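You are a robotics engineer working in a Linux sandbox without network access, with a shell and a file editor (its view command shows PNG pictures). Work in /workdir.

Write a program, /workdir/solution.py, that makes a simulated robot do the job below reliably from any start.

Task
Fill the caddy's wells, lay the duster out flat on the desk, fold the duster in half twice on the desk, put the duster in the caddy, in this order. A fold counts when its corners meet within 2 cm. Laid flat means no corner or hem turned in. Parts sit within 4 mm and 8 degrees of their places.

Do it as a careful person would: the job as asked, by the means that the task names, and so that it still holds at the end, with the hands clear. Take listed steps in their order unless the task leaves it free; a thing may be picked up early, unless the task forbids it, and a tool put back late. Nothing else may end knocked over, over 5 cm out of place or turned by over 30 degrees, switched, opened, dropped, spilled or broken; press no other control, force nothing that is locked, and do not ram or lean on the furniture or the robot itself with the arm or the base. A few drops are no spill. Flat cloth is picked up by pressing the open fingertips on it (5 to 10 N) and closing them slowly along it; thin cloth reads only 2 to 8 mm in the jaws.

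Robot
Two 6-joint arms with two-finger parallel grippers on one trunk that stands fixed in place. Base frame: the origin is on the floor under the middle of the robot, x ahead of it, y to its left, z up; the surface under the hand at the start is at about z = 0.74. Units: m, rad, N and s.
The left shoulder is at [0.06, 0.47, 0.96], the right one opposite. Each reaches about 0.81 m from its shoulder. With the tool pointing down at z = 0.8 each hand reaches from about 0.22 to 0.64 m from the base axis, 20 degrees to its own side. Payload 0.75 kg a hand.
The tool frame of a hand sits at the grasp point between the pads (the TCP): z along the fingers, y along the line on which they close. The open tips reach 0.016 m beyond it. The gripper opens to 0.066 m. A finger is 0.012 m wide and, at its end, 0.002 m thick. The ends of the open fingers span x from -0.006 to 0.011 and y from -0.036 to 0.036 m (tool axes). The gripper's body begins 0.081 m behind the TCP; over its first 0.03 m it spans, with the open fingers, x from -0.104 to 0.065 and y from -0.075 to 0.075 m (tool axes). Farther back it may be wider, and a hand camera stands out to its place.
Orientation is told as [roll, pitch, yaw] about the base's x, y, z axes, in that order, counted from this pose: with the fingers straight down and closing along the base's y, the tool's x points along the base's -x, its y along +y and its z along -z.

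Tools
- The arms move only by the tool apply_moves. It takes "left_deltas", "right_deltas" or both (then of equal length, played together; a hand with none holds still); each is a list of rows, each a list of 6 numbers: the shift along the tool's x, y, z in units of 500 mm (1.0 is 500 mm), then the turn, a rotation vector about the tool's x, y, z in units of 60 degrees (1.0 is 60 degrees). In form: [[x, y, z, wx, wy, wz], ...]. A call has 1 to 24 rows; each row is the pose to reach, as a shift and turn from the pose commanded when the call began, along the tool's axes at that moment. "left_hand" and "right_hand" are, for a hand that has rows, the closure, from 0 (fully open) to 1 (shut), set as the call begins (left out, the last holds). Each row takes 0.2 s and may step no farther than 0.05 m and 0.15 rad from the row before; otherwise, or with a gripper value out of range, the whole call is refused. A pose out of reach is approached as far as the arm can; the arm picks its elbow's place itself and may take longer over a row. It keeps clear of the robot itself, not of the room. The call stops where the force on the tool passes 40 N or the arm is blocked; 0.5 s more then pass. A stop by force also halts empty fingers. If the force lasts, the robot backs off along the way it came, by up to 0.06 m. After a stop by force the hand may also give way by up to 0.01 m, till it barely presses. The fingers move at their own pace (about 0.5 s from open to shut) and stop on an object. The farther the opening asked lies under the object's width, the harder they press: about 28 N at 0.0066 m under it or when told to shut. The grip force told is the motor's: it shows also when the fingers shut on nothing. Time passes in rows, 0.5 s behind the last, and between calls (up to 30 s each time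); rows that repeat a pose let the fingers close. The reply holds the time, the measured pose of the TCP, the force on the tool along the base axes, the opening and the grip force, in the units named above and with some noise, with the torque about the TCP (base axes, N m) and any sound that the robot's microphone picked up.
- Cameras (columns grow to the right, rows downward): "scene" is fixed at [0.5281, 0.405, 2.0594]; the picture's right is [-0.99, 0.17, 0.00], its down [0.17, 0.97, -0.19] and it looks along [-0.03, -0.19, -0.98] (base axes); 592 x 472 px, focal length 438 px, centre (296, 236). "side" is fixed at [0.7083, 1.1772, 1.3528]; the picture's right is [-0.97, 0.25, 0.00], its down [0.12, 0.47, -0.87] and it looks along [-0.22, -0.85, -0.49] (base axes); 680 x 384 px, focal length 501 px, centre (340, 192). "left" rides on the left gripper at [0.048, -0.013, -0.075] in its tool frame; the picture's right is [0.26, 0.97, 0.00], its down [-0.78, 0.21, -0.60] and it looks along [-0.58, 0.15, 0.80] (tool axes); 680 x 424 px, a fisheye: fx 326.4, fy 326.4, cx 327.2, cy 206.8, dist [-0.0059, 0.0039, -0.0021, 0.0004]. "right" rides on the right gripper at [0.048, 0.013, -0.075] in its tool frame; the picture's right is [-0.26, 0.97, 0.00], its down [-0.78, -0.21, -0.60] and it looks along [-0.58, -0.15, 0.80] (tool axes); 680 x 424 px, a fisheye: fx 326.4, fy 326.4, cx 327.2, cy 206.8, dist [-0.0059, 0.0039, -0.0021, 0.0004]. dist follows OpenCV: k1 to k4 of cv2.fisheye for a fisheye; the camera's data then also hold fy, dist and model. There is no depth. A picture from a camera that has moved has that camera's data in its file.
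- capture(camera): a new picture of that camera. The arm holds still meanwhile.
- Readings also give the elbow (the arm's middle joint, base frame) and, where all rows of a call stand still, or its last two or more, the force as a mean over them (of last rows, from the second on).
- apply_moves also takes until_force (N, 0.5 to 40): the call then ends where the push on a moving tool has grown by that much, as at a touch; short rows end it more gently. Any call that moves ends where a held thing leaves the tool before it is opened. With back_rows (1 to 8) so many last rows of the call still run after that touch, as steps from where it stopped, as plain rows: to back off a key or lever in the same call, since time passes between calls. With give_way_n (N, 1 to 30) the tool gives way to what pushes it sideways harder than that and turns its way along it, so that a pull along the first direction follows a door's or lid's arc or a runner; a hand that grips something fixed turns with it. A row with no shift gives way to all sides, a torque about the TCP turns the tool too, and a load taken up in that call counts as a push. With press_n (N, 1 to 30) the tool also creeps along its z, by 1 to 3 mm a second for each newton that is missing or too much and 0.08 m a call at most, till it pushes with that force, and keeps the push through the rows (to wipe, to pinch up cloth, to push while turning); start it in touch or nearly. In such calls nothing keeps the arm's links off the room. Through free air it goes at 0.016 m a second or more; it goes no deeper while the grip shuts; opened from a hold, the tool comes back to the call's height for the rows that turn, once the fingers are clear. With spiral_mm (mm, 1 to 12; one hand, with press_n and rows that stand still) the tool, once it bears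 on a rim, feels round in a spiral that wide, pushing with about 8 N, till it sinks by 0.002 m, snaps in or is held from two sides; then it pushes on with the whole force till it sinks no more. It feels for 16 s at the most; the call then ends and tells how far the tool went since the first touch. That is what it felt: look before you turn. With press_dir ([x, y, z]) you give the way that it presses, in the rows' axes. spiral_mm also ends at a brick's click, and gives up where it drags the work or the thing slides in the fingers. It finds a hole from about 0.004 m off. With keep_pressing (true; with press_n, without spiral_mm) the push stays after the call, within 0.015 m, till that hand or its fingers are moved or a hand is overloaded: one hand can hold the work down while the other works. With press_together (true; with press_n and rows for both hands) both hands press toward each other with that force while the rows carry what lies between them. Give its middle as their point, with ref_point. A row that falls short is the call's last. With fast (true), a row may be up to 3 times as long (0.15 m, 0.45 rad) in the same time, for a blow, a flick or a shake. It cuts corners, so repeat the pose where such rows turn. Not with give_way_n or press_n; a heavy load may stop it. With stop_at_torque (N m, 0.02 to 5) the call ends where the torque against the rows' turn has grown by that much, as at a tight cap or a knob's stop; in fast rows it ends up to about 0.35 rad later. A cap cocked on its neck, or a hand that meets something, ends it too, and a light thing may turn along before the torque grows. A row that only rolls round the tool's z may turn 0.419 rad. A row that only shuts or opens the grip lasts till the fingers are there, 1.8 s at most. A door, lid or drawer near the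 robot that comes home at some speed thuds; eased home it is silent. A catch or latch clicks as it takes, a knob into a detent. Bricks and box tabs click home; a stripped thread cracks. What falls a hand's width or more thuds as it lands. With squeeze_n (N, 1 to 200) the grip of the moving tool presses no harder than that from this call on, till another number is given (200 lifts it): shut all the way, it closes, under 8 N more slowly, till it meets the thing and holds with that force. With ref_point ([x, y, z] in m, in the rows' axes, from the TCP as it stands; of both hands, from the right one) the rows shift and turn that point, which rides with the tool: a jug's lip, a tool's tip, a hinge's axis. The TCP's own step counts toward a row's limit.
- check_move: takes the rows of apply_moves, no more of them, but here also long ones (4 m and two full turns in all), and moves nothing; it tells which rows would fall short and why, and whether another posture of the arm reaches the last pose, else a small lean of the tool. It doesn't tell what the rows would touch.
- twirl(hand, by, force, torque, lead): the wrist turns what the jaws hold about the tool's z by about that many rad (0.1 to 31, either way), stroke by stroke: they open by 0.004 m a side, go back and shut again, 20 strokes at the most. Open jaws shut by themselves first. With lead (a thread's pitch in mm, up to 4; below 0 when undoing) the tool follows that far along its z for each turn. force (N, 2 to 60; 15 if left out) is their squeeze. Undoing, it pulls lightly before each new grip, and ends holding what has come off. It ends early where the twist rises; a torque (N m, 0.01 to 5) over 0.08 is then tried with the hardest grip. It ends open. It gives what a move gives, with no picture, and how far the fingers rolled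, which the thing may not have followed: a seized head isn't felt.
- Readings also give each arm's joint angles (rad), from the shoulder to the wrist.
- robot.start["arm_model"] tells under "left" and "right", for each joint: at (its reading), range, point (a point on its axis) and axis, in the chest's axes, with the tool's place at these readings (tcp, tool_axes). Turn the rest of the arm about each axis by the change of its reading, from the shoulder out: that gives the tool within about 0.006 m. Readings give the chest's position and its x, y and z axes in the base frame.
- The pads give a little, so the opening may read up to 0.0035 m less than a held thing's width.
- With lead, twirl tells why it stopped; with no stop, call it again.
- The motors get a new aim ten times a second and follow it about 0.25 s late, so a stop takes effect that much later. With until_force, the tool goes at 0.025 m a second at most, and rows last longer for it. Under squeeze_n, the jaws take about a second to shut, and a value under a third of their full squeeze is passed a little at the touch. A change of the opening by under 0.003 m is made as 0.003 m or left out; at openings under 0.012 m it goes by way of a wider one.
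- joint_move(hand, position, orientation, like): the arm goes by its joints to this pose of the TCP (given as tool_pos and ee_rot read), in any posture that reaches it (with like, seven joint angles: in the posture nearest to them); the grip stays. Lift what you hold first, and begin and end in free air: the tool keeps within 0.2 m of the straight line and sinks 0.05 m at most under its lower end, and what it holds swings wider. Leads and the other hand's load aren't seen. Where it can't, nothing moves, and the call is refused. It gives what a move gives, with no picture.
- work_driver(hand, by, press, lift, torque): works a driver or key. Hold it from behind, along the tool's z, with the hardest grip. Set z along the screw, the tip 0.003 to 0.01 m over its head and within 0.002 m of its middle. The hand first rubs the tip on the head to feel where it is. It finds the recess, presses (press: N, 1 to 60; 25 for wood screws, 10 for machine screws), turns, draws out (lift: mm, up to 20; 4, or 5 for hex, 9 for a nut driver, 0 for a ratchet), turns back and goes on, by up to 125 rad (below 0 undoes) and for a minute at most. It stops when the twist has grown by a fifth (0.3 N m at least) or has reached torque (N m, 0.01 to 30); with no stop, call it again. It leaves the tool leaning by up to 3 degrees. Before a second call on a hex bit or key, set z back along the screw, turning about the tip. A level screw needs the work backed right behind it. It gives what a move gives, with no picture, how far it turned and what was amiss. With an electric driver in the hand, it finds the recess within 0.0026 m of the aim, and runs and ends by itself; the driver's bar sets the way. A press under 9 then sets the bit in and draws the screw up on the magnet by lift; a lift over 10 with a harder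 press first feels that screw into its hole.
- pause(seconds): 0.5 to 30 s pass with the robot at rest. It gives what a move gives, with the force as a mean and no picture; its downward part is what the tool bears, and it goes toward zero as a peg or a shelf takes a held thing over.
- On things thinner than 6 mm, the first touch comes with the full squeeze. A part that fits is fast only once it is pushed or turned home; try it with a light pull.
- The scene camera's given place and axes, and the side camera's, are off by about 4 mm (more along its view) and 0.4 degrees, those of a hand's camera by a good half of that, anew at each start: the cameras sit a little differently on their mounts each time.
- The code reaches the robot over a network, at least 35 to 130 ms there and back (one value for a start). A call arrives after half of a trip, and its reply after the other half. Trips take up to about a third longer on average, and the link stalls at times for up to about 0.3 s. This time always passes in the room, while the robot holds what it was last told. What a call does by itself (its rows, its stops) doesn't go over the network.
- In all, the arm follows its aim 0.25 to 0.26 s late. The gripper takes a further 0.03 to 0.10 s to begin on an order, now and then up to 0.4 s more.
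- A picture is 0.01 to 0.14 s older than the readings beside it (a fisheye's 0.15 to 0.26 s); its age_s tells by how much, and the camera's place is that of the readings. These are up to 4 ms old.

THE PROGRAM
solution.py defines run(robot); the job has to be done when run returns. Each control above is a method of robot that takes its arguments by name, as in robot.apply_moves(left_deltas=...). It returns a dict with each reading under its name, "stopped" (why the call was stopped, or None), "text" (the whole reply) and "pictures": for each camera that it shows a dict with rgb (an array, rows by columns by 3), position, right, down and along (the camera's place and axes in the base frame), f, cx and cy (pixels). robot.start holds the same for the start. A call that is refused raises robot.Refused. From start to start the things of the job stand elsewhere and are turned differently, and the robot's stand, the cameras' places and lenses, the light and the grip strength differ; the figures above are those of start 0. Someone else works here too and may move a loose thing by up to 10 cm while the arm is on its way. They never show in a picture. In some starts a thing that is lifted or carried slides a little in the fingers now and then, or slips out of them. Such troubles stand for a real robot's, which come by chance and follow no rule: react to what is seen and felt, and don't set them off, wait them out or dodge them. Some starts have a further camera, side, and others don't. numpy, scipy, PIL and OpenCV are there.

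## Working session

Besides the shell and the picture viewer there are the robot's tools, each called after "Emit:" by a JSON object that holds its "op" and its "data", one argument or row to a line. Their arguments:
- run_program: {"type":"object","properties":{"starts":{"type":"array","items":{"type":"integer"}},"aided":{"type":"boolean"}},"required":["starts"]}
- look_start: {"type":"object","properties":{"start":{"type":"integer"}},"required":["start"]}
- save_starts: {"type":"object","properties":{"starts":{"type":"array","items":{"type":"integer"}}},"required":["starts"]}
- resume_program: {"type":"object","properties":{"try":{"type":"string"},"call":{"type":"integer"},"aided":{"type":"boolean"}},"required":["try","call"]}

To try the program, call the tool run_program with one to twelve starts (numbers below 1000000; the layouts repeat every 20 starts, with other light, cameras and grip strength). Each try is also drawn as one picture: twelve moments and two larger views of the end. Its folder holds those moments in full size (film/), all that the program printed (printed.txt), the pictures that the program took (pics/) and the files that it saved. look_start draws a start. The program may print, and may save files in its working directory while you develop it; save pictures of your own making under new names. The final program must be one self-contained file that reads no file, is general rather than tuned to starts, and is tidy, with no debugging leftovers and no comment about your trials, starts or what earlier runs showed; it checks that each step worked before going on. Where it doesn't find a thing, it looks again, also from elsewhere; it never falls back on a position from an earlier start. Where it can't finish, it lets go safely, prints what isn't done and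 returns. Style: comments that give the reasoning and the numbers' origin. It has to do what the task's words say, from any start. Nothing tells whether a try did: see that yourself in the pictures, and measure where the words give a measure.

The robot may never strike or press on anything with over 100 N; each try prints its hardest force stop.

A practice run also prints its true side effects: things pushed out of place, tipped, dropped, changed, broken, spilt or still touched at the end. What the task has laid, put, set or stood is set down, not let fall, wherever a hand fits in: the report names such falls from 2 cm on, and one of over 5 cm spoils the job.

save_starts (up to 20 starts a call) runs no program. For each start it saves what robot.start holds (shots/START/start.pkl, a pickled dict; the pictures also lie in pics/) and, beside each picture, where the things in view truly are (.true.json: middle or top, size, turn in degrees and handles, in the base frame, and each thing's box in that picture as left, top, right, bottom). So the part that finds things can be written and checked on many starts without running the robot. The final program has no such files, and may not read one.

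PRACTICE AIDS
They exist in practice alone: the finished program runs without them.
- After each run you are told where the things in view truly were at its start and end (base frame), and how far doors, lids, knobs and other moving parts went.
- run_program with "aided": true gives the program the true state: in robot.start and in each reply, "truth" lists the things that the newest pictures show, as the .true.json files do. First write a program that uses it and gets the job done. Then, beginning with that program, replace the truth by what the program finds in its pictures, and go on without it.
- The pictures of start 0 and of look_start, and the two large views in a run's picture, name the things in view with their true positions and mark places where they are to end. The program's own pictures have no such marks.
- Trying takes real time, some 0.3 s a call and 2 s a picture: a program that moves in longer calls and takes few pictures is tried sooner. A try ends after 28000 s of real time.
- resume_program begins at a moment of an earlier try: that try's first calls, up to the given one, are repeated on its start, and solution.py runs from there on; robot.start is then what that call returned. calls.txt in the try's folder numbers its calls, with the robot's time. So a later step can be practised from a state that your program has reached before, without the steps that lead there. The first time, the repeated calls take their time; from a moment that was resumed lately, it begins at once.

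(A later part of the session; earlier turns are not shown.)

```bash
cd /workdir && wc -l src/*.py dev/*.py && cat src/00_head.py src/10_geometry.py src/20_arms.py
```

```text
     7 src/00_head.py
   101 src/10_geometry.py
   241 src/20_arms.py
   189 src/30_camera.py
    50 src/35_solids.py
   193 src/40_survey.py
   113 src/45_outline.py
   188 src/47_things.py
   119 src/50_worker.py
   158 src/60_caddy.py
   305 src/65_fill.py
   177 src/70_pinch.py
   245 src/75_duster.py
     7 dev/build.py
    95 dev/cloth_lib.py
    18 dev/crop.py
     7 dev/crop2.py
     4 dev/ed.py
    30 dev/exp1.py
    40 dev/exp10.py
    23 dev/exp11.py
    36 dev/exp2.py
    32 dev/exp3.py
    69 dev/exp4.py
    65 dev/exp5.py
    89 dev/exp6.py
    21 dev/exp7.py
    28 dev/exp8.py
    19 dev/exp9.py
    11 dev/fake.py
    51 dev/fit0.py
    52 dev/fit1.py
    36 dev/fit2.py
    15 dev/item_crops.py
    17 dev/kin0.py
     3 dev/layouts.py
    34 dev/logger.py
    15 dev/mont.py
    23 dev/plot_lay.py
    35 dev/probe_lib.py
    28 dev/replay.py
    12 dev/showlog.py
  2084 dev/sol.py
    21 dev/t_colours.py
     8 dev/t_drag.py
    10 dev/t_dry.py
    12 dev/t_dry2.py
    27 dev/t_fit.py
    13 dev/t_fold.py
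    12 dev/t_fold2.py
     4 dev/t_heaps.py
    13 dev/t_ins.py
    20 dev/t_ins2.py
    15 dev/t_ins3.py
    33 dev/t_ins4.py
    21 dev/t_outline.py
    42 dev/t_plan.py
    14 dev/t_press.py
    16 dev/t_profile.py
    14 dev/t_scene.py
    18 dev/t_seq.py
    19 dev/t_shift.py
    11 dev/t_spot.py
    15 dev/t_spot2.py
    20 dev/t_top.py
     8 dev/t_why.py
    14 dev/t_yel.py
     8 dev/truth.py
    16 dev/vis0.py
     4 dev/zoom.py
  5513 total
"""Fill the caddy's wells, spread the duster, fold it twice and lay it in the caddy."""
import itertools

import cv2
import numpy as np
from scipy.spatial.transform import Rotation

# ---------------------------------------------------------------------------------------------
# Geometry. Poses are 4 x 4 matrices, lengths are in m, angles in rad.
# ---------------------------------------------------------------------------------------------
UP = np.array([0.0, 0.0, 1.0])
DOWN_AXES = np.diag([-1.0, 1.0, -1.0])      # the tool's axes at roll = pitch = yaw = 0
DESK_Z = 0.74


class Trouble(Exception):
    """A step can't be done; the text tells which."""


def turn(vector):
    return cv2.Rodrigues(np.asarray(vector, float))[0]


def turn_vector(matrix):
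    return Rotation.from_matrix(matrix).as_rotvec()


def about_z(angle):
    c, s = np.cos(angle), np.sin(angle)
    return np.array([[c, -s, 0], [s, c, 0], [0, 0, 1]])


def about_y(angle):
    c, s = np.cos(angle), np.sin(angle)
    return np.array([[c, 0, s], [0, 1, 0], [-s, 0, c]])


def pose(position, axes=np.eye(3)):
    matrix = np.eye(4)
    matrix[:3, :3], matrix[:3, 3] = axes, position
    return matrix


def nudge(six):
    """The pose of a small shift and rotation vector."""
    return pose(six[:3], turn(six[3:]))


def on_desk(place):
    """The pose of a thing that stands on the desk at (x, y, yaw)."""
    return pose([place[0], place[1], DESK_Z], about_z(place[2]))


def inverse(matrix):
    return pose(-matrix[:3, :3].T @ matrix[:3, 3], matrix[:3, :3].T)


def carry(matrix, points):
    return np.asarray(points, float) @ matrix[:3, :3].T + matrix[:3, 3]


def shifted(matrix, shift):
    return pose(matrix[:3, 3] + shift, matrix[:3, :3])


def tool_axes(yaw, lean=0.0):
    """Fingers down, leaning their tips toward the heading yaw; they close across that heading."""
    return about_z(yaw) @ about_y(-lean) @ DOWN_AXES


def wrap(angle):
    return (angle + np.pi) % (2 * np.pi) - np.pi


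def heading(vector):
    return np.arctan2(vector[1], vector[0])


def toward(angle):
    return np.array([np.cos(angle), np.sin(angle)])


def norm(vector):
    return np.linalg.norm(vector, axis=-1)


def unit(vector):
    return vector / (norm(vector)[..., None] + 1e-12)


def gap(a, b):
    """The distance and the angle between two poses."""
    cosine = (np.trace(a[:3, :3].T @ b[:3, :3]) - 1) / 2
    return norm(a[:3, 3] - b[:3, 3]), np.arccos(np.clip(cosine, -1, 1))


def between(a, b, part):
    spin = turn_vector(b[:3, :3] @ a[:3, :3].T)
    return pose(a[:3, 3] + part * (b[:3, 3] - a[:3, 3]), turn(part * spin) @ a[:3, :3])


def line(a, b, step=0.03, count=None):
    """The poses of a straight move from a (left out) to b."""
    distance, angle = gap(a, b)
    count = count or max(1, int(np.ceil(max(distance / step, angle / 0.11))))
    return [between(a, b, k / count) for k in range(1, count + 1)]


# ---------------------------------------------------------------------------------------------
# The arms. The links' lengths and the joints' ranges are those of robot.start["arm_model"].
# ---------------------------------------------------------------------------------------------
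UPPER_ARM, UPPER_ARM_KINK, FOREARM, HAND_LENGTH = 0.3059, 0.1965, 0.3, 0.2
JOINT_LOW = np.array([-3.0, -1.75, 0.33, -2.95, -1.75, -2.95])   # the elbow stays a little bent
JOINT_HIGH = np.array([3.0, 1.17, 3.0, 2.95, 2.1, 2.95])
FULL_OPENING = 0.066
TIP_LENGTH = 0.016                          # from the TCP to the fingers' ends


class Arm:
    """One arm. Its joint angles are counted as the right arm's; the left one is its mirror."""

    def __init__(self, name):
        self.name = name
        self.side = 1 if name == "left" else -1
        self.signs = np.array([-self.side, 1, 1, -self.side, 1, -self.side])
        self.shoulder = np.array([0.06, 0.47 * self.side, 0.96])
        self.offsets = np.zeros(6)          # true minus read angles, found by the Survey
        self.aim = None                     # the pose that was last commanded
        self.aim_joints = None
        self.drift = np.zeros((2, 6))       # what lag() lacks, for falling and rising angles

    def note(self, reply):
        angles = np.array(reply[self.name + "_joint angles"])
        self.joints = angles[[0, 1, 3, 4, 5, 6]] * self.signs
        axes = Rotation.from_euler("xyz", reply[self.name + "_ee_rot"]).as_matrix() @ DOWN_AXES
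        self.read = pose(reply[self.name + "_tool_pos"], axes)
        self.width = reply[self.name + "_width"]
        self.force = np.array(reply[self.name + "_force"])

    def links(self, joints):
        """The elbow's place, the wrist's place and the tool's pose."""
        base = about_z(joints[0])
        forearm = base @ about_y(joints[1] + joints[2])
        axes = forearm @ about_z(joints[3]) @ about_y(joints[4]) @ about_z(joints[5])
        elbow = self.shoulder + UPPER_ARM * (base @ about_y(joints[1] + UPPER_ARM_KINK))[:, 2]
        wrist = elbow + FOREARM * forearm[:, 2]
        return elbow, wrist, pose(wrist + HAND_LENGTH * axes[:, 2], axes)

    def forward(self, joints):
        return self.links(joints)[2]

    def solve(self, target):
        """The true joint angles for a tool pose (elbow up, wrist bent down), or None."""
        reach = target[:3, 3] - HAND_LENGTH * target[:3, 2] - self.shoulder
        cosine = (reach @ reach - UPPER_ARM ** 2 - FOREARM ** 2) / (2 * UPPER_ARM * FOREARM)
        if abs(cosine) > 1:
            return None
        bend = np.arccos(cosine)
        rise = np.arctan2(norm(reach[:2]), reach[2]) - np.arctan2(
            FOREARM * np.sin(bend), UPPER_ARM + FOREARM * cosine)
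        wrist = (about_z(heading(reach)) @ about_y(rise + bend)).T @ target[:3, :3]
        joints = np.array([heading(reach), rise - UPPER_ARM_KINK, bend + UPPER_ARM_KINK,
                           heading(wrist[:, 2]), np.arccos(np.clip(wrist[2, 2], -1, 1)),
                           np.arctan2(wrist[2, 1], -wrist[2, 0])])
        read = joints - self.offsets
        return joints if np.all((read > JOINT_LOW) & (read < JOINT_HIGH)) else None

    def reaches(self, *targets):
        """Whether the arm can go through these poses with a spare bend in elbow and wrist."""
        last = None
        for target in targets:
            joints = self.solve(target)
            if joints is None or joints[2] < 0.48 or joints[4] < 0.3:
                return False
            if last is not None and np.abs(joints - last)[[3, 5]].max() > 2.2:
                return False                # the wrist would have to pass its end stop
            last = joints
        return True

    def over(self, target, z):
        """That pose raised to z, and drawn in if the arm is too short for it there (or None)."""
        inward = np.r_[unit((self.shoulder - target[:3, 3])[:2]), 0]
        raised = (shifted(target, UP * max(z - target[2, 3], 0) + inward * draw)
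                  for draw in np.arange(0, 0.15, 0.01))
        return next((where for where in raised if self.reaches(where)), None)

    def arc(self, a, b, step=0.03):
        """The poses from a (left out) to b when all joints turn evenly; all are in reach."""
        first, last = self.solve(a), self.solve(b)
        if first is None or last is None:
            return line(a, b, step)
        count = max(len(line(a, b, step)), int(np.abs(last - first).max() / 0.13) + 1)
        return [self.forward(joints) for joints in np.linspace(first, last, count + 1)[1:]]

    def correction(self, joints, offsets):
        """What turns a pose that is read at these angles into the true one."""
        return self.forward(joints + offsets) @ inverse(self.forward(joints))

    @property
    def pose(self):
        return self.correction(self.joints, self.offsets) @ self.read

    def lag(self, joints, way):
        """How far each joint rests from its command after turning this way (+1 or -1).

        Measured in free air: the shoulder sags and sticks the more, the farther the wrist is out.
        """
        out = norm((self.links(joints)[1] - self.shoulder)[:2])
        falling = np.array([0.002, 0.004 + 0.085 * out, 0.013, 0.002, 0.006, 0.006])
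        rising = np.array([-0.002, -0.017 + 0.05 * out, -0.0045, -0.002, -0.002, -0.006])
        return np.where(way > 0, rising + self.drift[1], falling + self.drift[0])

    def commands(self, path, dead=0.0008):
        """Joint commands, a row for each true pose, that lead each joint by its friction."""
        at = self.solve(self.pose)
        at = self.joints if at is None else at - self.offsets
        command, rows = self.aim_joints, []
        self.ways = np.zeros(6)
        for target in path:
            if target is not None:
                joints = self.solve(target)
                if joints is None:
                    raise Trouble(f"the {self.name} arm can't reach {target[:3, 3].round(2)}")
                joints = joints - self.offsets
                moves = np.abs(joints - at) > dead
                self.ways = np.where(moves, np.sign(joints - at), self.ways)
                command = np.where(moves, joints - self.lag(joints, joints - at), command)
                at = np.where(moves, joints, at)
            rows.append(command)
        self.goal_joints = at
        return rows

    def learn(self):
        """After a move in free air, take up part of what each joint has missed its goal by."""
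        at = self.solve(self.pose)
        if at is not None:
            miss = np.clip(at - self.offsets - self.goal_joints, -0.008, 0.008)
            for row, way in enumerate((-1, 1)):
                self.drift[row] += np.where(self.ways == way, 0.75 * miss, 0)
            self.drift = np.clip(self.drift, -0.02, 0.02)


class Body:
    """Moves the arms to true poses."""

    def __init__(self, robot):
        self.robot = robot
        self.left, self.right = Arm("left"), Arm("right")
        self.arms = (self.left, self.right)
        self.note(robot.start)
        for arm in self.arms:
            arm.aim, arm.aim_joints = arm.read, arm.joints

    def note(self, reply):
        for arm in self.arms:
            arm.note(reply)
        return reply["stopped"]

    def swing(self, arm, target):
        """Go by the joints, through free air. This also makes the commanded pose known anew."""
        commanded, arm.aim_joints = arm.aim_joints, arm.joints
        joints = arm.commands([target], dead=-1)[0]
        aim = arm.forward(joints)
        angles = Rotation.from_matrix(aim[:3, :3] @ DOWN_AXES).as_euler("xyz")
        try:
            stopped = self.note(self.robot.joint_move(
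                hand=arm.name, position=aim[:3, 3].tolist(), orientation=angles.tolist(),
                like=np.insert(joints * arm.signs, 2, 0.0).tolist()))
        except self.robot.Refused:
            arm.aim_joints = commanded
            return self.follow({arm: arm.arc(arm.pose, target)})
        arm.aim, arm.aim_joints = (arm.read, arm.joints) if stopped else (aim, joints)
        return stopped

    def follow(self, paths, openings=None, rest=0, free=False, **options):
        """Lead the hands through true poses, one a row (None: stay). Tells why it was stopped."""
        length = max(map(len, paths.values())) + rest
        stopped = self.play({arm: arm.commands(path + [None] * (length - len(path)))
                             for arm, path in paths.items()}, openings, **options)
        if free and not stopped:
            for arm in paths:
                arm.learn()
        return stopped

    def press(self, depths):
        """Lower the commands of hands that rest on something, so that they bear on it harder."""
        aims = {arm: arm.solve(shifted(arm.aim, -UP * depth)) for arm, depth in depths.items()}
        return self.play({arm: [arm.aim_joints if aim is None else aim] * 2
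                          for arm, aim in aims.items()})

    def play(self, commands, openings=None, **options):
        """Send rows of joint commands."""
        joints = {arm: [arm.aim_joints] + rows for arm, rows in commands.items()}
        rows = {arm: [] for arm in commands}
        for k in range(max(map(len, commands.values()))):
            # A row may step 0.05 m and 0.15 rad; longer steps are split, for both hands alike.
            for parts in itertools.count(1):
                pieces = {arm: np.linspace(q[k], q[k + 1], parts + 1) for arm, q in joints.items()}
                steps = [gap(arm.forward(a), arm.forward(b))
                         for arm, piece in pieces.items() for a, b in zip(piece, piece[1:])]
                if np.all(np.array(steps) < [0.048, 0.145]):
                    break
            for arm, piece in pieces.items():
                rows[arm] += list(piece[1:])
        for first in range(0, len(rows[arm]), 24):
            call, aims = dict(options), {}
            for arm in commands:
                aims[arm] = [arm.forward(q) for q in rows[arm][first:first + 24]]
                steps = [inverse(arm.aim) @ aim for aim in aims[arm]]
                call[arm.name + "_deltas"] = [
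                    np.r_[s[:3, 3] / 0.5, turn_vector(s[:3, :3]) / (np.pi / 3)].tolist()
                    for s in steps]
                if first == 0 and openings and arm in openings:
                    call[arm.name + "_hand"] = float(np.clip(1 - openings[arm] / FULL_OPENING, 0, 1))
            stopped = self.note(self.robot.apply_moves(**call))
            for arm in commands:
                if stopped:                 # the robot then commands the pose that it reads
                    arm.aim, arm.aim_joints = arm.read, arm.joints
                else:
                    arm.aim, arm.aim_joints = aims[arm][-1], rows[arm][first:first + 24][-1]
            if stopped:
                return stopped
        return None

    def go(self, targets, step=0.03, **options):
        """Move the hands in straight lines, arriving together."""
        count = max(len(line(arm.pose, target, step)) for arm, target in targets.items())
        return self.follow({arm: line(arm.pose, target, count=count)
                            for arm, target in targets.items()}, **options)

    def settle(self, targets, within=0.001, tries=3, **options):
        """Move in free air, and correct the move until the hands are there."""
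        for _ in range(tries):
            stopped = self.go(targets, rest=1, free=True, **options)
            misses = [gap(arm.pose, target) for arm, target in targets.items()]
            if stopped or all(d < within and a < 0.006 + 4 * within for d, a in misses):
                break
        return stopped

    def sink(self, arm, target, by=0.012):
        """Come down to a pose from above. Each joint then turns the same way as the last time, and
        as it will farther down, so that its friction is the same and what learn() took up holds."""
        above = shifted(target, UP * by)
        return self.go({arm: above}) or self.follow({arm: line(above, target, by / 3)}, rest=1, free=True)

    def grip(self, openings, rows=1, **options):
        return self.follow({arm: [None] * rows for arm in openings}, openings, **options)
```

```bash
cd /workdir && cat src/70_pinch.py src/75_duster.py
```

```text
# ---------------------------------------------------------------------------------------------
# Holding cloth. A hand's state is told as a key: its fingertips' x, y and height over the desk,
# its yaw, and the level rotation vector by which it is swung from hanging straight down.
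# ---------------------------------------------------------------------------------------------
TIP = np.array([0.0025, 0, TIP_LENGTH])     # the middle of the fingers' ends, which are 17 mm long
INSET = 0.015                               # a pinch's middle is this far from a corner
HOVER = pose(-UP * 0.07)                    # from here a hand's camera sees the hem sharply


def hand_at(key):
    axes = turn([*key[4:], 0]) @ tool_axes(key[3])
    return pose(key[:3] + UP * (DESK_Z + 0.0085 * abs(axes[2, 0])) - axes @ TIP, axes)


def key_of(hand):
    swing = unit(np.cross(hand[:3, 2], UP)) * np.arccos(np.clip(-hand[2, 2], -1, 1))
    tip = carry(hand, TIP) - UP * (DESK_Z + 0.0085 * abs(hand[2, 0]))
    return np.r_[tip, heading(-turn(-swing) @ hand[:3, 0]), swing[:2]]


class Pinch:
    """One finger bears on the cloth, the other on the desk beside it. As they close, the inner one
    draws all layers against the outer one, and they buckle up between the pads."""
    DEPTHS = {1: 0.028, 2: 0.032, 4: 0.042}     # of the inner finger from the edge, by layers

    def __init__(self, arm, edge, inward, layers, yaw, lean):
        self.arm, self.edge, self.inward, self.yaw, self.lean = arm, edge, inward, yaw, lean
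        self.depth = self.DEPTHS[layers]
        self.opening = self.depth + 0.011
        self.roll = np.arcsin(layers * LAYER / self.opening)        # so that both touch
        self.shift = np.zeros(2)            # from the scene camera's cloth to the hand camera's

    def hand(self, height):
        tips = np.r_[self.edge + self.shift + self.inward * (self.depth - self.opening / 2), height]
        axes = turn(np.r_[-left_of(self.inward), 0] * self.roll) @ tool_axes(self.yaw, self.lean)
        return hand_at(np.r_[tips, key_of(pose((0, 0, 0), axes))[3:]])

    def in_reach(self):
        return self.arm.reaches(self.hand(0) @ HOVER, self.hand(0.02), self.hand(0), self.hand(-0.025))


class Pincher(Porter):
    def plan_pinch(self, arm, ways, layers, ahead=None):
        """The best (cost, Pinch) of the ways (cost, point on the edge, direction into the cloth).
        With ahead, the hand has to face that way."""
        best, solids = (np.inf, None), self.obstacles()
        for (extra, edge, inward), side in itertools.product(ways, (-1, 1)):
            yaw = heading(inward) + side * np.pi / 2
            if ahead is not None and toward(yaw) @ ahead <= 0:
                continue
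            if desk_margin(self.survey.desk, edge - 0.011 * inward) < 0.006:
                continue
            for lean in np.arange(0, 0.76, 0.05):
                pinch = Pinch(arm, edge, inward, layers, yaw, lean)
                if pinch.in_reach():
                    hands = [pinch.hand(0) @ HOVER, pinch.hand(0.02), pinch.hand(0)]
                    room = clearance(hand_points(pinch.opening), hands, solids)
                    cost = extra + lean + 0.1 * arm.solve(hands[2])[5] ** 2 + max(0.025 - room, 0) * 40
                    if room > 0.008 and cost < best[0]:
                        best = cost, pinch
                    if room > 0.025:
                        break
        return best

    def plan_corner(self, arm, tip, ahead=None, best_way=None):
        """A corner can be taken from any side between its two hems' normals."""
        ways = []
        for angle in heading(tip.inward) + np.linspace(-np.pi / 4, np.pi / 4, 5):
            along = left_of(toward(angle))
            cost = 0.5 * abs(wrap(angle - heading(tip.inward if best_way is None else best_way)))
            ways.append((cost, tip.xy + along * (along @ tip.inward) * np.sqrt(2) * INSET, toward(angle)))
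        return self.plan_pinch(arm, ways, 1, ahead)

    def look_closely(self, arm, place, *search):
        """How far the outline at a place is from where the scene camera saw it, as this hand has it."""
        shot = self.survey.shoot(arm)
        shot.hide(self.others())
        return self.cloth.shift_seen(shot, self.survey.desk, place, *search)

    def take(self, *pinches):
        """Pinch the cloth. Tells whether each hand holds it; if not, none does."""
        self.body.grip({pinch.arm: pinch.opening for pinch in pinches})
        for pinch in pinches:
            self.travel(pinch.arm, pinch.hand(0) @ HOVER)
            shift = self.look_closely(pinch.arm, pinch.edge + 0.008 * pinch.inward)
            if shift is None:
                return False
            pinch.shift = shift
            for _ in range(4):
                pinch.lean += 0 if pinch.in_reach() else 0.04
            if not pinch.in_reach():
                return False
        self.body.settle({pinch.arm: pinch.hand(0.024) for pinch in pinches}, 0.003, 2)
        # An arm yields by about 4.5 mm/N at 1 m from its shoulder. With its friction, the 5 to
        # 10 N that are needed read as 11 N.
        soft = {p.arm: 0.0045 * norm(p.edge - p.arm.shoulder[:2]) ** 2 for p in pinches}
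        self.body.go({p.arm: p.hand(0.006 - 5 * soft[p.arm]) for p in pinches}, step=0.008, rest=1)
        for _ in range(4):
            if any(abs(arm.force[2] - 11) > 2.5 for arm in soft):
                self.body.press({arm: np.clip((11 - arm.force[2]) * soft[arm], -0.006, 0.01) for arm in soft})
        self.pressed(pinches)
        for _ in range(3):                  # the robot may stop the fingers as they rub on the desk
            if not self.body.grip({arm: 0 for arm in soft}, rows=3, squeeze_n=60) or max(
                    arm.width for arm in soft) < 0.015:
                break
            self.body.press({arm: np.clip((11 - arm.force[2]) * soft[arm], -0.006, 0.015) for arm in soft})
        if self.holding(soft):
            return True
        self.let_go(soft)
        return False

    def pressed(self, pinches):
        pass

    @staticmethod
    def holding(arms):
        """One layer reads about 2.5 mm, shut empty fingers 0."""
        return all(0.0008 < arm.width < 0.025 for arm in arms)

    def cloth_ways(self, keys, starts, step):
        """The poses through keys (x, y, height, yaw) for each arm, all reaching them together.
        Where an arm is too short, its hand swings outward."""
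        tracks = {}
        for arm in keys:
            track = np.vstack([key_of(starts[arm])] + [np.r_[key, 0, 0] for key in keys[arm]])
            out = np.array([heading(key[:2] - arm.shoulder[:2]) for key in track])
            track[:, 3] = out + wrap(track[:, 3] - out)
            track[1:, 3] = np.clip(track[1:, 3], out[1:] - 2.6, out[1:] + 2.6)
            tracks[arm] = track
        steps = np.abs(np.diff(list(tracks.values()), axis=1))
        marks = np.r_[0, np.cumsum(np.maximum(norm(steps[..., :3]) / step, norm(steps[..., 3:]) / 0.12).max(0) + 1e-6)]
        rows, ways = np.linspace(0, marks[-1], int(marks[-1]) + 2)[1:], {}
        for arm, track in tracks.items():
            track = np.array([np.interp(rows, marks, column) for column in track.T]).T
            outward = np.array([[0, 0, 0, 0, *-left_of(unit(key[:2] - arm.shoulder[:2]))] for key in track])
            needs = [next((swing for swing in np.arange(0, 1.6, 0.04) if arm.reaches(hand_at(key + swing * out))), None)
                     for key, out in zip(track, outward)]
            if None in needs:
                return None
            needs = (np.array(needs) - 0.07 * np.abs(rows[:, None] - rows)).max(1)
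            ways[arm] = [hand_at(key) for key in track + needs[:, None] * outward]
            if any(arm.solve(hand) is None for hand in ways[arm]):
                return None
        return ways

    def lead(self, keys, step=0.025, rest=1):
        """Take held cloth through keys. Tells whether it got there with the cloth still held."""
        ways = self.cloth_ways(keys, {arm: arm.pose for arm in keys}, step)
        for _ in range(3 if ways else 0):
            stopped = self.body.follow(ways, rest=rest)
            if not stopped or "force" in stopped or not self.holding(keys):
                return not stopped and self.holding(keys)
            # The robot takes thin cloth that settles in the jaws for lost, and stops.
            row = np.argmin(sum(norm(np.array(way)[:, :3, 3] - arm.pose[:3, 3]) for arm, way in ways.items()))
            ways = {arm: way[row:] for arm, way in ways.items()}
        return False

    def let_go(self, arms, away=(0, 0)):
        """Open a little and rise, drawing away so that the pinched flap sinks outward."""
        self.body.grip({arm: min(arm.width + 0.026, FULL_OPENING) for arm in arms})
        keys = {arm: [key_of(arm.pose)[:4] + [*away, 0.04, 0], key_of(arm.pose)[:4] + [*away, 0.09, 0]] for arm in arms}
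        self.body.follow(self.cloth_ways(keys, {arm: arm.pose for arm in arms}, 0.025)
                         or {arm: [arm.pose] for arm in arms})

    def give_up(self, arms):
        """Bring down what may still be held, clear of the caddy, and let it go."""
        for arm in arms:
            x, y, height, yaw = key_of(arm.pose)[:4]
            if self.holding([arm]) and height > 0.03:
                for other in arms:
                    if other is not arm and not self.holding([other]):
                        self.park(other)
                spot = [0.38, FLAT_Y + 0.12 * arm.side]
                self.lead({arm: [[0.55, spot[1], height, yaw], [*spot, 0.012, yaw]]})
            self.let_go([arm])


# ---------------------------------------------------------------------------------------------
# Spreading, folding and stowing the duster
# ---------------------------------------------------------------------------------------------
# The end of a fold's arc, as (way still to go, height). It stays inside the circle about the
# crease, so the lower layer isn't pulled along. From its first point the corner to be met is in view.
FOLD_END = ((0.07, 0.09), (0.025, 0.05), (0, 0.022), (0, 0.008))


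class Folder(Pincher):
    over, aside, at, sweep = (0.0, 0.0), (0.0, 0.0), 0.5, 0.015

    @property
    def near_x(self):
        """The flat duster's near hem, with room before it for a finger on the desk, and for a hand."""
        return max(self.survey.desk[0] - DESK_SIZE[0] / 2 + 0.035, 0.315)

    def see_duster(self, layers=1):
        for _ in range(3):
            self.cloth = Outline(self.overview(), DESK_Z + layers * LAYER)
            if self.cloth.found:
                return
        raise Trouble("the duster isn't to be seen")

    def rectangle_seen(self):
        """The duster's corners, from near right on anticlockwise, if its outline has four clean ones."""
        corners, short = self.cloth.quadrangle()
        if corners is None or short.max() > 0.02:
            return None
        return np.roll(corners, -np.argmin(corners.sum(1)), 0)

    def lies_flat(self):
        corners = self.rectangle_seen()
        return (corners is not None and self.cloth.area > 0.95 * DUSTER_SIDE ** 2
                and self.cloth.quadrangle()[1].max() < 0.012
                and np.abs(norm(corners - np.roll(corners, 1, 0)) - DUSTER_SIDE).max() < 0.02)

    def slide(self, goal, layers):
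        """Draw the duster's middle to a goal with a fingertip. Cloth clings to cloth more than to
        the desk, so all layers come along. A pull in line with the middle doesn't turn it."""
        by, points = goal - self.cloth.middle, self.cloth.points
        spot = points[np.argmax(unit(points - self.cloth.middle) @ by)] - 0.035 * unit(by)
        for arm in sorted(self.body.arms, key=lambda arm: norm(spot + by / 2 - arm.shoulder[:2])):
            yaw, low = heading(spot - arm.shoulder[:2]), layers * LAYER - 0.006
            keys = [[*spot, 0.06, yaw], [*spot, low, yaw], [*(spot + by), low, yaw], [*(spot + by), 0.06, yaw]]
            ways = self.cloth_ways({arm: keys}, {arm: hand_at(np.r_[keys[0], 0, 0])}, 0.01)
            if ways and clearance(hand_points(0), ways[arm], self.obstacles()) > 0.008:
                self.body.grip({arm: 0})
                self.travel(arm, ways[arm][0])
                self.body.follow(ways)
                return True
        return False

    def hems(self):
        """(doubt, tip, next tip) for the stretches of the outline that may be a hem from corner to corner."""
        found = []
        for a, b in itertools.permutations(self.cloth.tips, 2):
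            outward, inward = self.cloth.bulge(a, b)
            length = norm(b.xy - a.xy)
            if 0.22 < length < DUSTER_SIDE + 0.02 and outward < 0.035:
                found.append((a.flaw + b.flaw + max(0.3 - length, 0) / 0.05 + (outward + inward) / 0.025, a, b))
        return found

    def plan_lift(self, most_doubt):
        """Pinches for the right and the left hand at the two ends of a hem, or None."""
        best = (np.inf, None)
        for doubt, *tips in self.hems():
            right, left = sorted(tips, key=lambda tip: tip.xy[1])
            if doubt < most_doubt and left.xy[1] - right.xy[1] > 0.1:
                across = left_of(unit(tips[1].xy - tips[0].xy))
                plans = [self.plan_corner(arm, tip, other.xy - tip.xy, across)
                         for arm, tip, other in ((self.right, right, left), (self.left, left, right))]
                cost = doubt + 0.5 * (plans[0][0] + plans[1][0])
                if cost < best[0]:
                    # The blurred tips lie about 3 mm inside the true corners.
                    held = [pinch.edge + pinch.depth * pinch.inward for _, pinch in plans]
                    insets = (held[0] - right.xy - held[1] + left.xy) @ unit(left.xy - right.xy)
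                    best = cost, ([pinch for _, pinch in plans], DUSTER_SIDE - insets - 0.006)
        return best[1]

    def lift_and_lay(self, pinches, span):
        """Hang the duster up by a hem, and draw it toward the robot as it comes down on the desk."""
        if not self.take(*pinches):
            return
        arms, half = self.body.arms, span / 2

        def keys(*marks):
            return {arm: [[x, FLAT_Y + arm.side * half, height, -arm.side * np.pi / 2] for x, height in marks]
                    for arm in arms}

        lift, end = keys((0.5, 0.3), (0.58, 0.34), (0.66, 0.32)), self.near_x + 2 * INSET
        for arm in arms:
            lift[arm].insert(0, key_of(arm.pose)[:4] + [0, 0, 0.08, 0])
        if self.lead(lift, 0.035, rest=3) and self.lead(
                keys((0.6, 0.265), (0.45, 0.12), (end + 0.04, 0.035), (end, 0.01)), 0.03):
            self.let_go(arms, (-0.015, 0))
        else:
            self.give_up(arms)

    def drag_corner(self, tried):
        """Pull a tip away from the heap, which draws a hem straight. The best place to pull it to
        is where the right hand can take it."""
        goals = np.array([[self.near_x + 0.07, FLAT_Y - 0.15], [0.42, 0.5], [0.62, 0.3]])
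        options = []
        for tip, (k, goal) in itertools.product(self.cloth.tips, enumerate(goals)):
            outward = unit(tip.xy - self.cloth.middle)
            pull = min((goal - tip.xy) @ outward, 0.25)
            again = sum(norm(tip.xy - before) < 0.03 for before in tried)
            if pull > 0.03:
                options.append((0.6 * tip.flaw - 8 * pull + (k > 0) + 0.7 * again, tip, goal))
        for _, tip, goal in sorted(options, key=lambda option: option[0]):
            _, pinch = min((self.plan_corner(arm, tip) for arm in self.body.arms
                            if norm(goal - arm.shoulder[:2]) < 0.68), key=lambda plan: plan[0])
            if pinch:
                tried.append(tip.xy)
                if self.take(pinch):
                    x, y, _, yaw = key_of(pinch.arm.pose)[:4]
                    end = yaw + wrap(heading(tip.xy - goal) - heading(tip.inward))
                    self.lead({pinch.arm: [[x, y, 0.035, yaw], [*goal, 0.03, end], [*goal, 0.008, end]]})
                    self.let_go([pinch.arm], 0.015 * unit(goal - tip.xy))
                return
        raise Trouble("no hand can take hold of the duster")

    def spread(self):
        tried = []
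        for _ in range(16):
            self.see_duster()
            if self.lies_flat():
                goal = np.array([self.near_x + DUSTER_SIDE / 2, FLAT_Y])
                if desk_margin(self.survey.desk, self.rectangle_seen()).min() > 0 and self.plan_first_fold():
                    return
                if norm(goal - self.cloth.middle) > 0.012 and self.slide(goal, 1):
                    continue
            plan = self.plan_lift(4.2 + 0.4 * len(tried))
            if plan:
                self.lift_and_lay(*plan)
            else:
                self.drag_corner(tried)
        raise Trouble("the duster doesn't lie flat")

    def plan_first_fold(self):
        """For each hand, a pinch on the near hem and the point of the far one that it is to meet."""
        near_right, far_right, far_left, near_left = self.rectangle_seen()
        moves = []
        for arm, corner, other, goal in ((self.right, near_right, near_left, far_right),
                                         (self.left, near_left, near_right, far_left)):
            inset = INSET * unit(other - corner)
            moves.append((self.plan_pinch(arm, [(0, corner + inset, unit(goal - corner))], 1, inset)[1], goal + inset))
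        return moves if all(pinch for pinch, _ in moves) else None

    def plan_second_fold(self):
        """One hand takes the middle of the left end to the right one; only it reaches both."""
        near_right, far_right, far_left, near_left = self.rectangle_seen()
        edge, goal = far_left + self.at * (near_left - far_left), far_right + self.at * (near_right - far_right)
        pinch = self.plan_pinch(self.left, [(0, edge, unit(goal - edge))], 2)[1]
        return [(pinch, goal)] if pinch else None

    def fold(self, moves, layers):
        """Tells whether the cloth was laid over."""
        pinches, goals = zip(*moves)
        arms = [pinch.arm for pinch in pinches]
        if not self.take(*pinches):
            return False
        if layers == 1:     # the far hem is out of reach: lifting high draws it nearer
            rise, drawn = ((0, 0.03), (0, 0.16), (0, 0.1)), 0.135
        else:               # the closing fingers have drawn the cloth by half their opening
            rise, drawn = ((0.008, 0.03), (0.05, 0.09), (0.125, 0.115)), 0.018
        starts = [key_of(arm.pose) for arm in arms]
        shifts = [-drawn * pinch.inward for pinch in pinches]

        def keys(first, last):
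            found = {}
            for pinch, goal, start, shift in zip(pinches, goals, starts, shifts):
                way = pinch.inward
                end = (goal + shift + (self.over[layers - 1] - pinch.depth) * way
                       + self.aside[layers - 1] * left_of(way))
                marks = [(start[:2] + gone * way, height) for gone, height in first]
                marks += [(end - to_go * way, height) for to_go, height in last]
                found[pinch.arm] = [[*xy, height + (layers - 1) * 2 * LAYER, start[3]] for xy, height in marks]
            return found

        done = self.lead(keys(rise, FOLD_END[:1]), rest=2)
        for k, arm in enumerate(arms if done else []):
            shift = self.look_closely(arm, goals[k], shifts[k], 0.045)
            self.saw(shifts[k], shift)
            shifts[k] = shifts[k] if shift is None else shift
        if done and self.lead(keys((), FOLD_END[1:]), 0.015):
            self.laid()
            self.let_go(arms, self.sweep * pinches[0].inward)
            return True
        self.give_up(arms)
        return False

    def saw(self, *args):
        pass

    def laid(self):
        pass

    stow_at = 0.35

    def plan_stow(self):
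        """The right hand takes all four layers by the right hems. It lets the opposite edge down in
        the tray and draws the hems away from it, along one of the tray's axes."""
        arm, corners = self.right, self.rectangle_seen()
        inward = left_of(unit(corners[1] - corners[0]))
        _, pinch = self.plan_pinch(arm, [(0, corners[1] + self.stow_at * (corners[0] - corners[1]), inward)], 4)
        if pinch is None:
            return None
        best, solids = (np.inf, None), self.others() + [STAND]
        middle = carry(on_desk(self.survey.caddy), [*TRAY_MIDDLE, 0])[:2]
        for way in self.survey.caddy[2] + np.arange(4) * np.pi / 2:
            spin = way - heading(inward)
            yaw = key_of(pinch.hand(0))[3] + spin
            end = middle + about_z(spin)[:2, :2] @ (pinch.edge + pinch.depth * inward - corners.mean(0))
            keys = [[*(end + toward(way) * along), height, yaw]
                    for along, height in ((0.1, 0.19), (0.1, 0.14), (0.06, 0.09), (0.015, 0.04), (0, 0.025))]
            start = hand_at(np.r_[keys[0], 0, 0])
            ways = self.cloth_ways({arm: keys}, {arm: start}, 0.02)
            if ways:
                room = clearance(hand_points(0.04), ways[arm][3:], solids)
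                last = ways[arm][-1]
                cost = np.arccos(-last[2, 2]) + 0.3 * np.arccos(-ways[arm][2][2, 2]) + max(0.03 - room, 0) * 40 + 0.1 * arm.solve(last)[5] ** 2
                if room > 0.008 and cost < best[0] and abs(wrap(yaw - heading(end - arm.shoulder[:2]))) < 2.6:
                    best = cost, (pinch, keys, way)
        return best[1]

    def stow(self, plan):
        pinch, keys, way = plan
        arm = pinch.arm
        if not self.take(pinch):
            return False
        x, y, _, yaw = key_of(arm.pose)[:4]
        inward = 0.04 * pinch.inward
        high = 0.29                         # its lower edge then passes over the bottle
        if self.lead({arm: [[x, y, 0.03, yaw], [*([x, y] + inward), 0.12, yaw], [*([x, y] + inward), high, yaw],
                            [*keys[0][:2], high, keys[0][3]], keys[0]]}, 0.03, rest=3):
            self.laid()
            if self.lead({arm: keys[1:]}, 0.015):
                self.laid()
                self.let_go([arm])
                return True
        self.give_up([arm])
        return False
```

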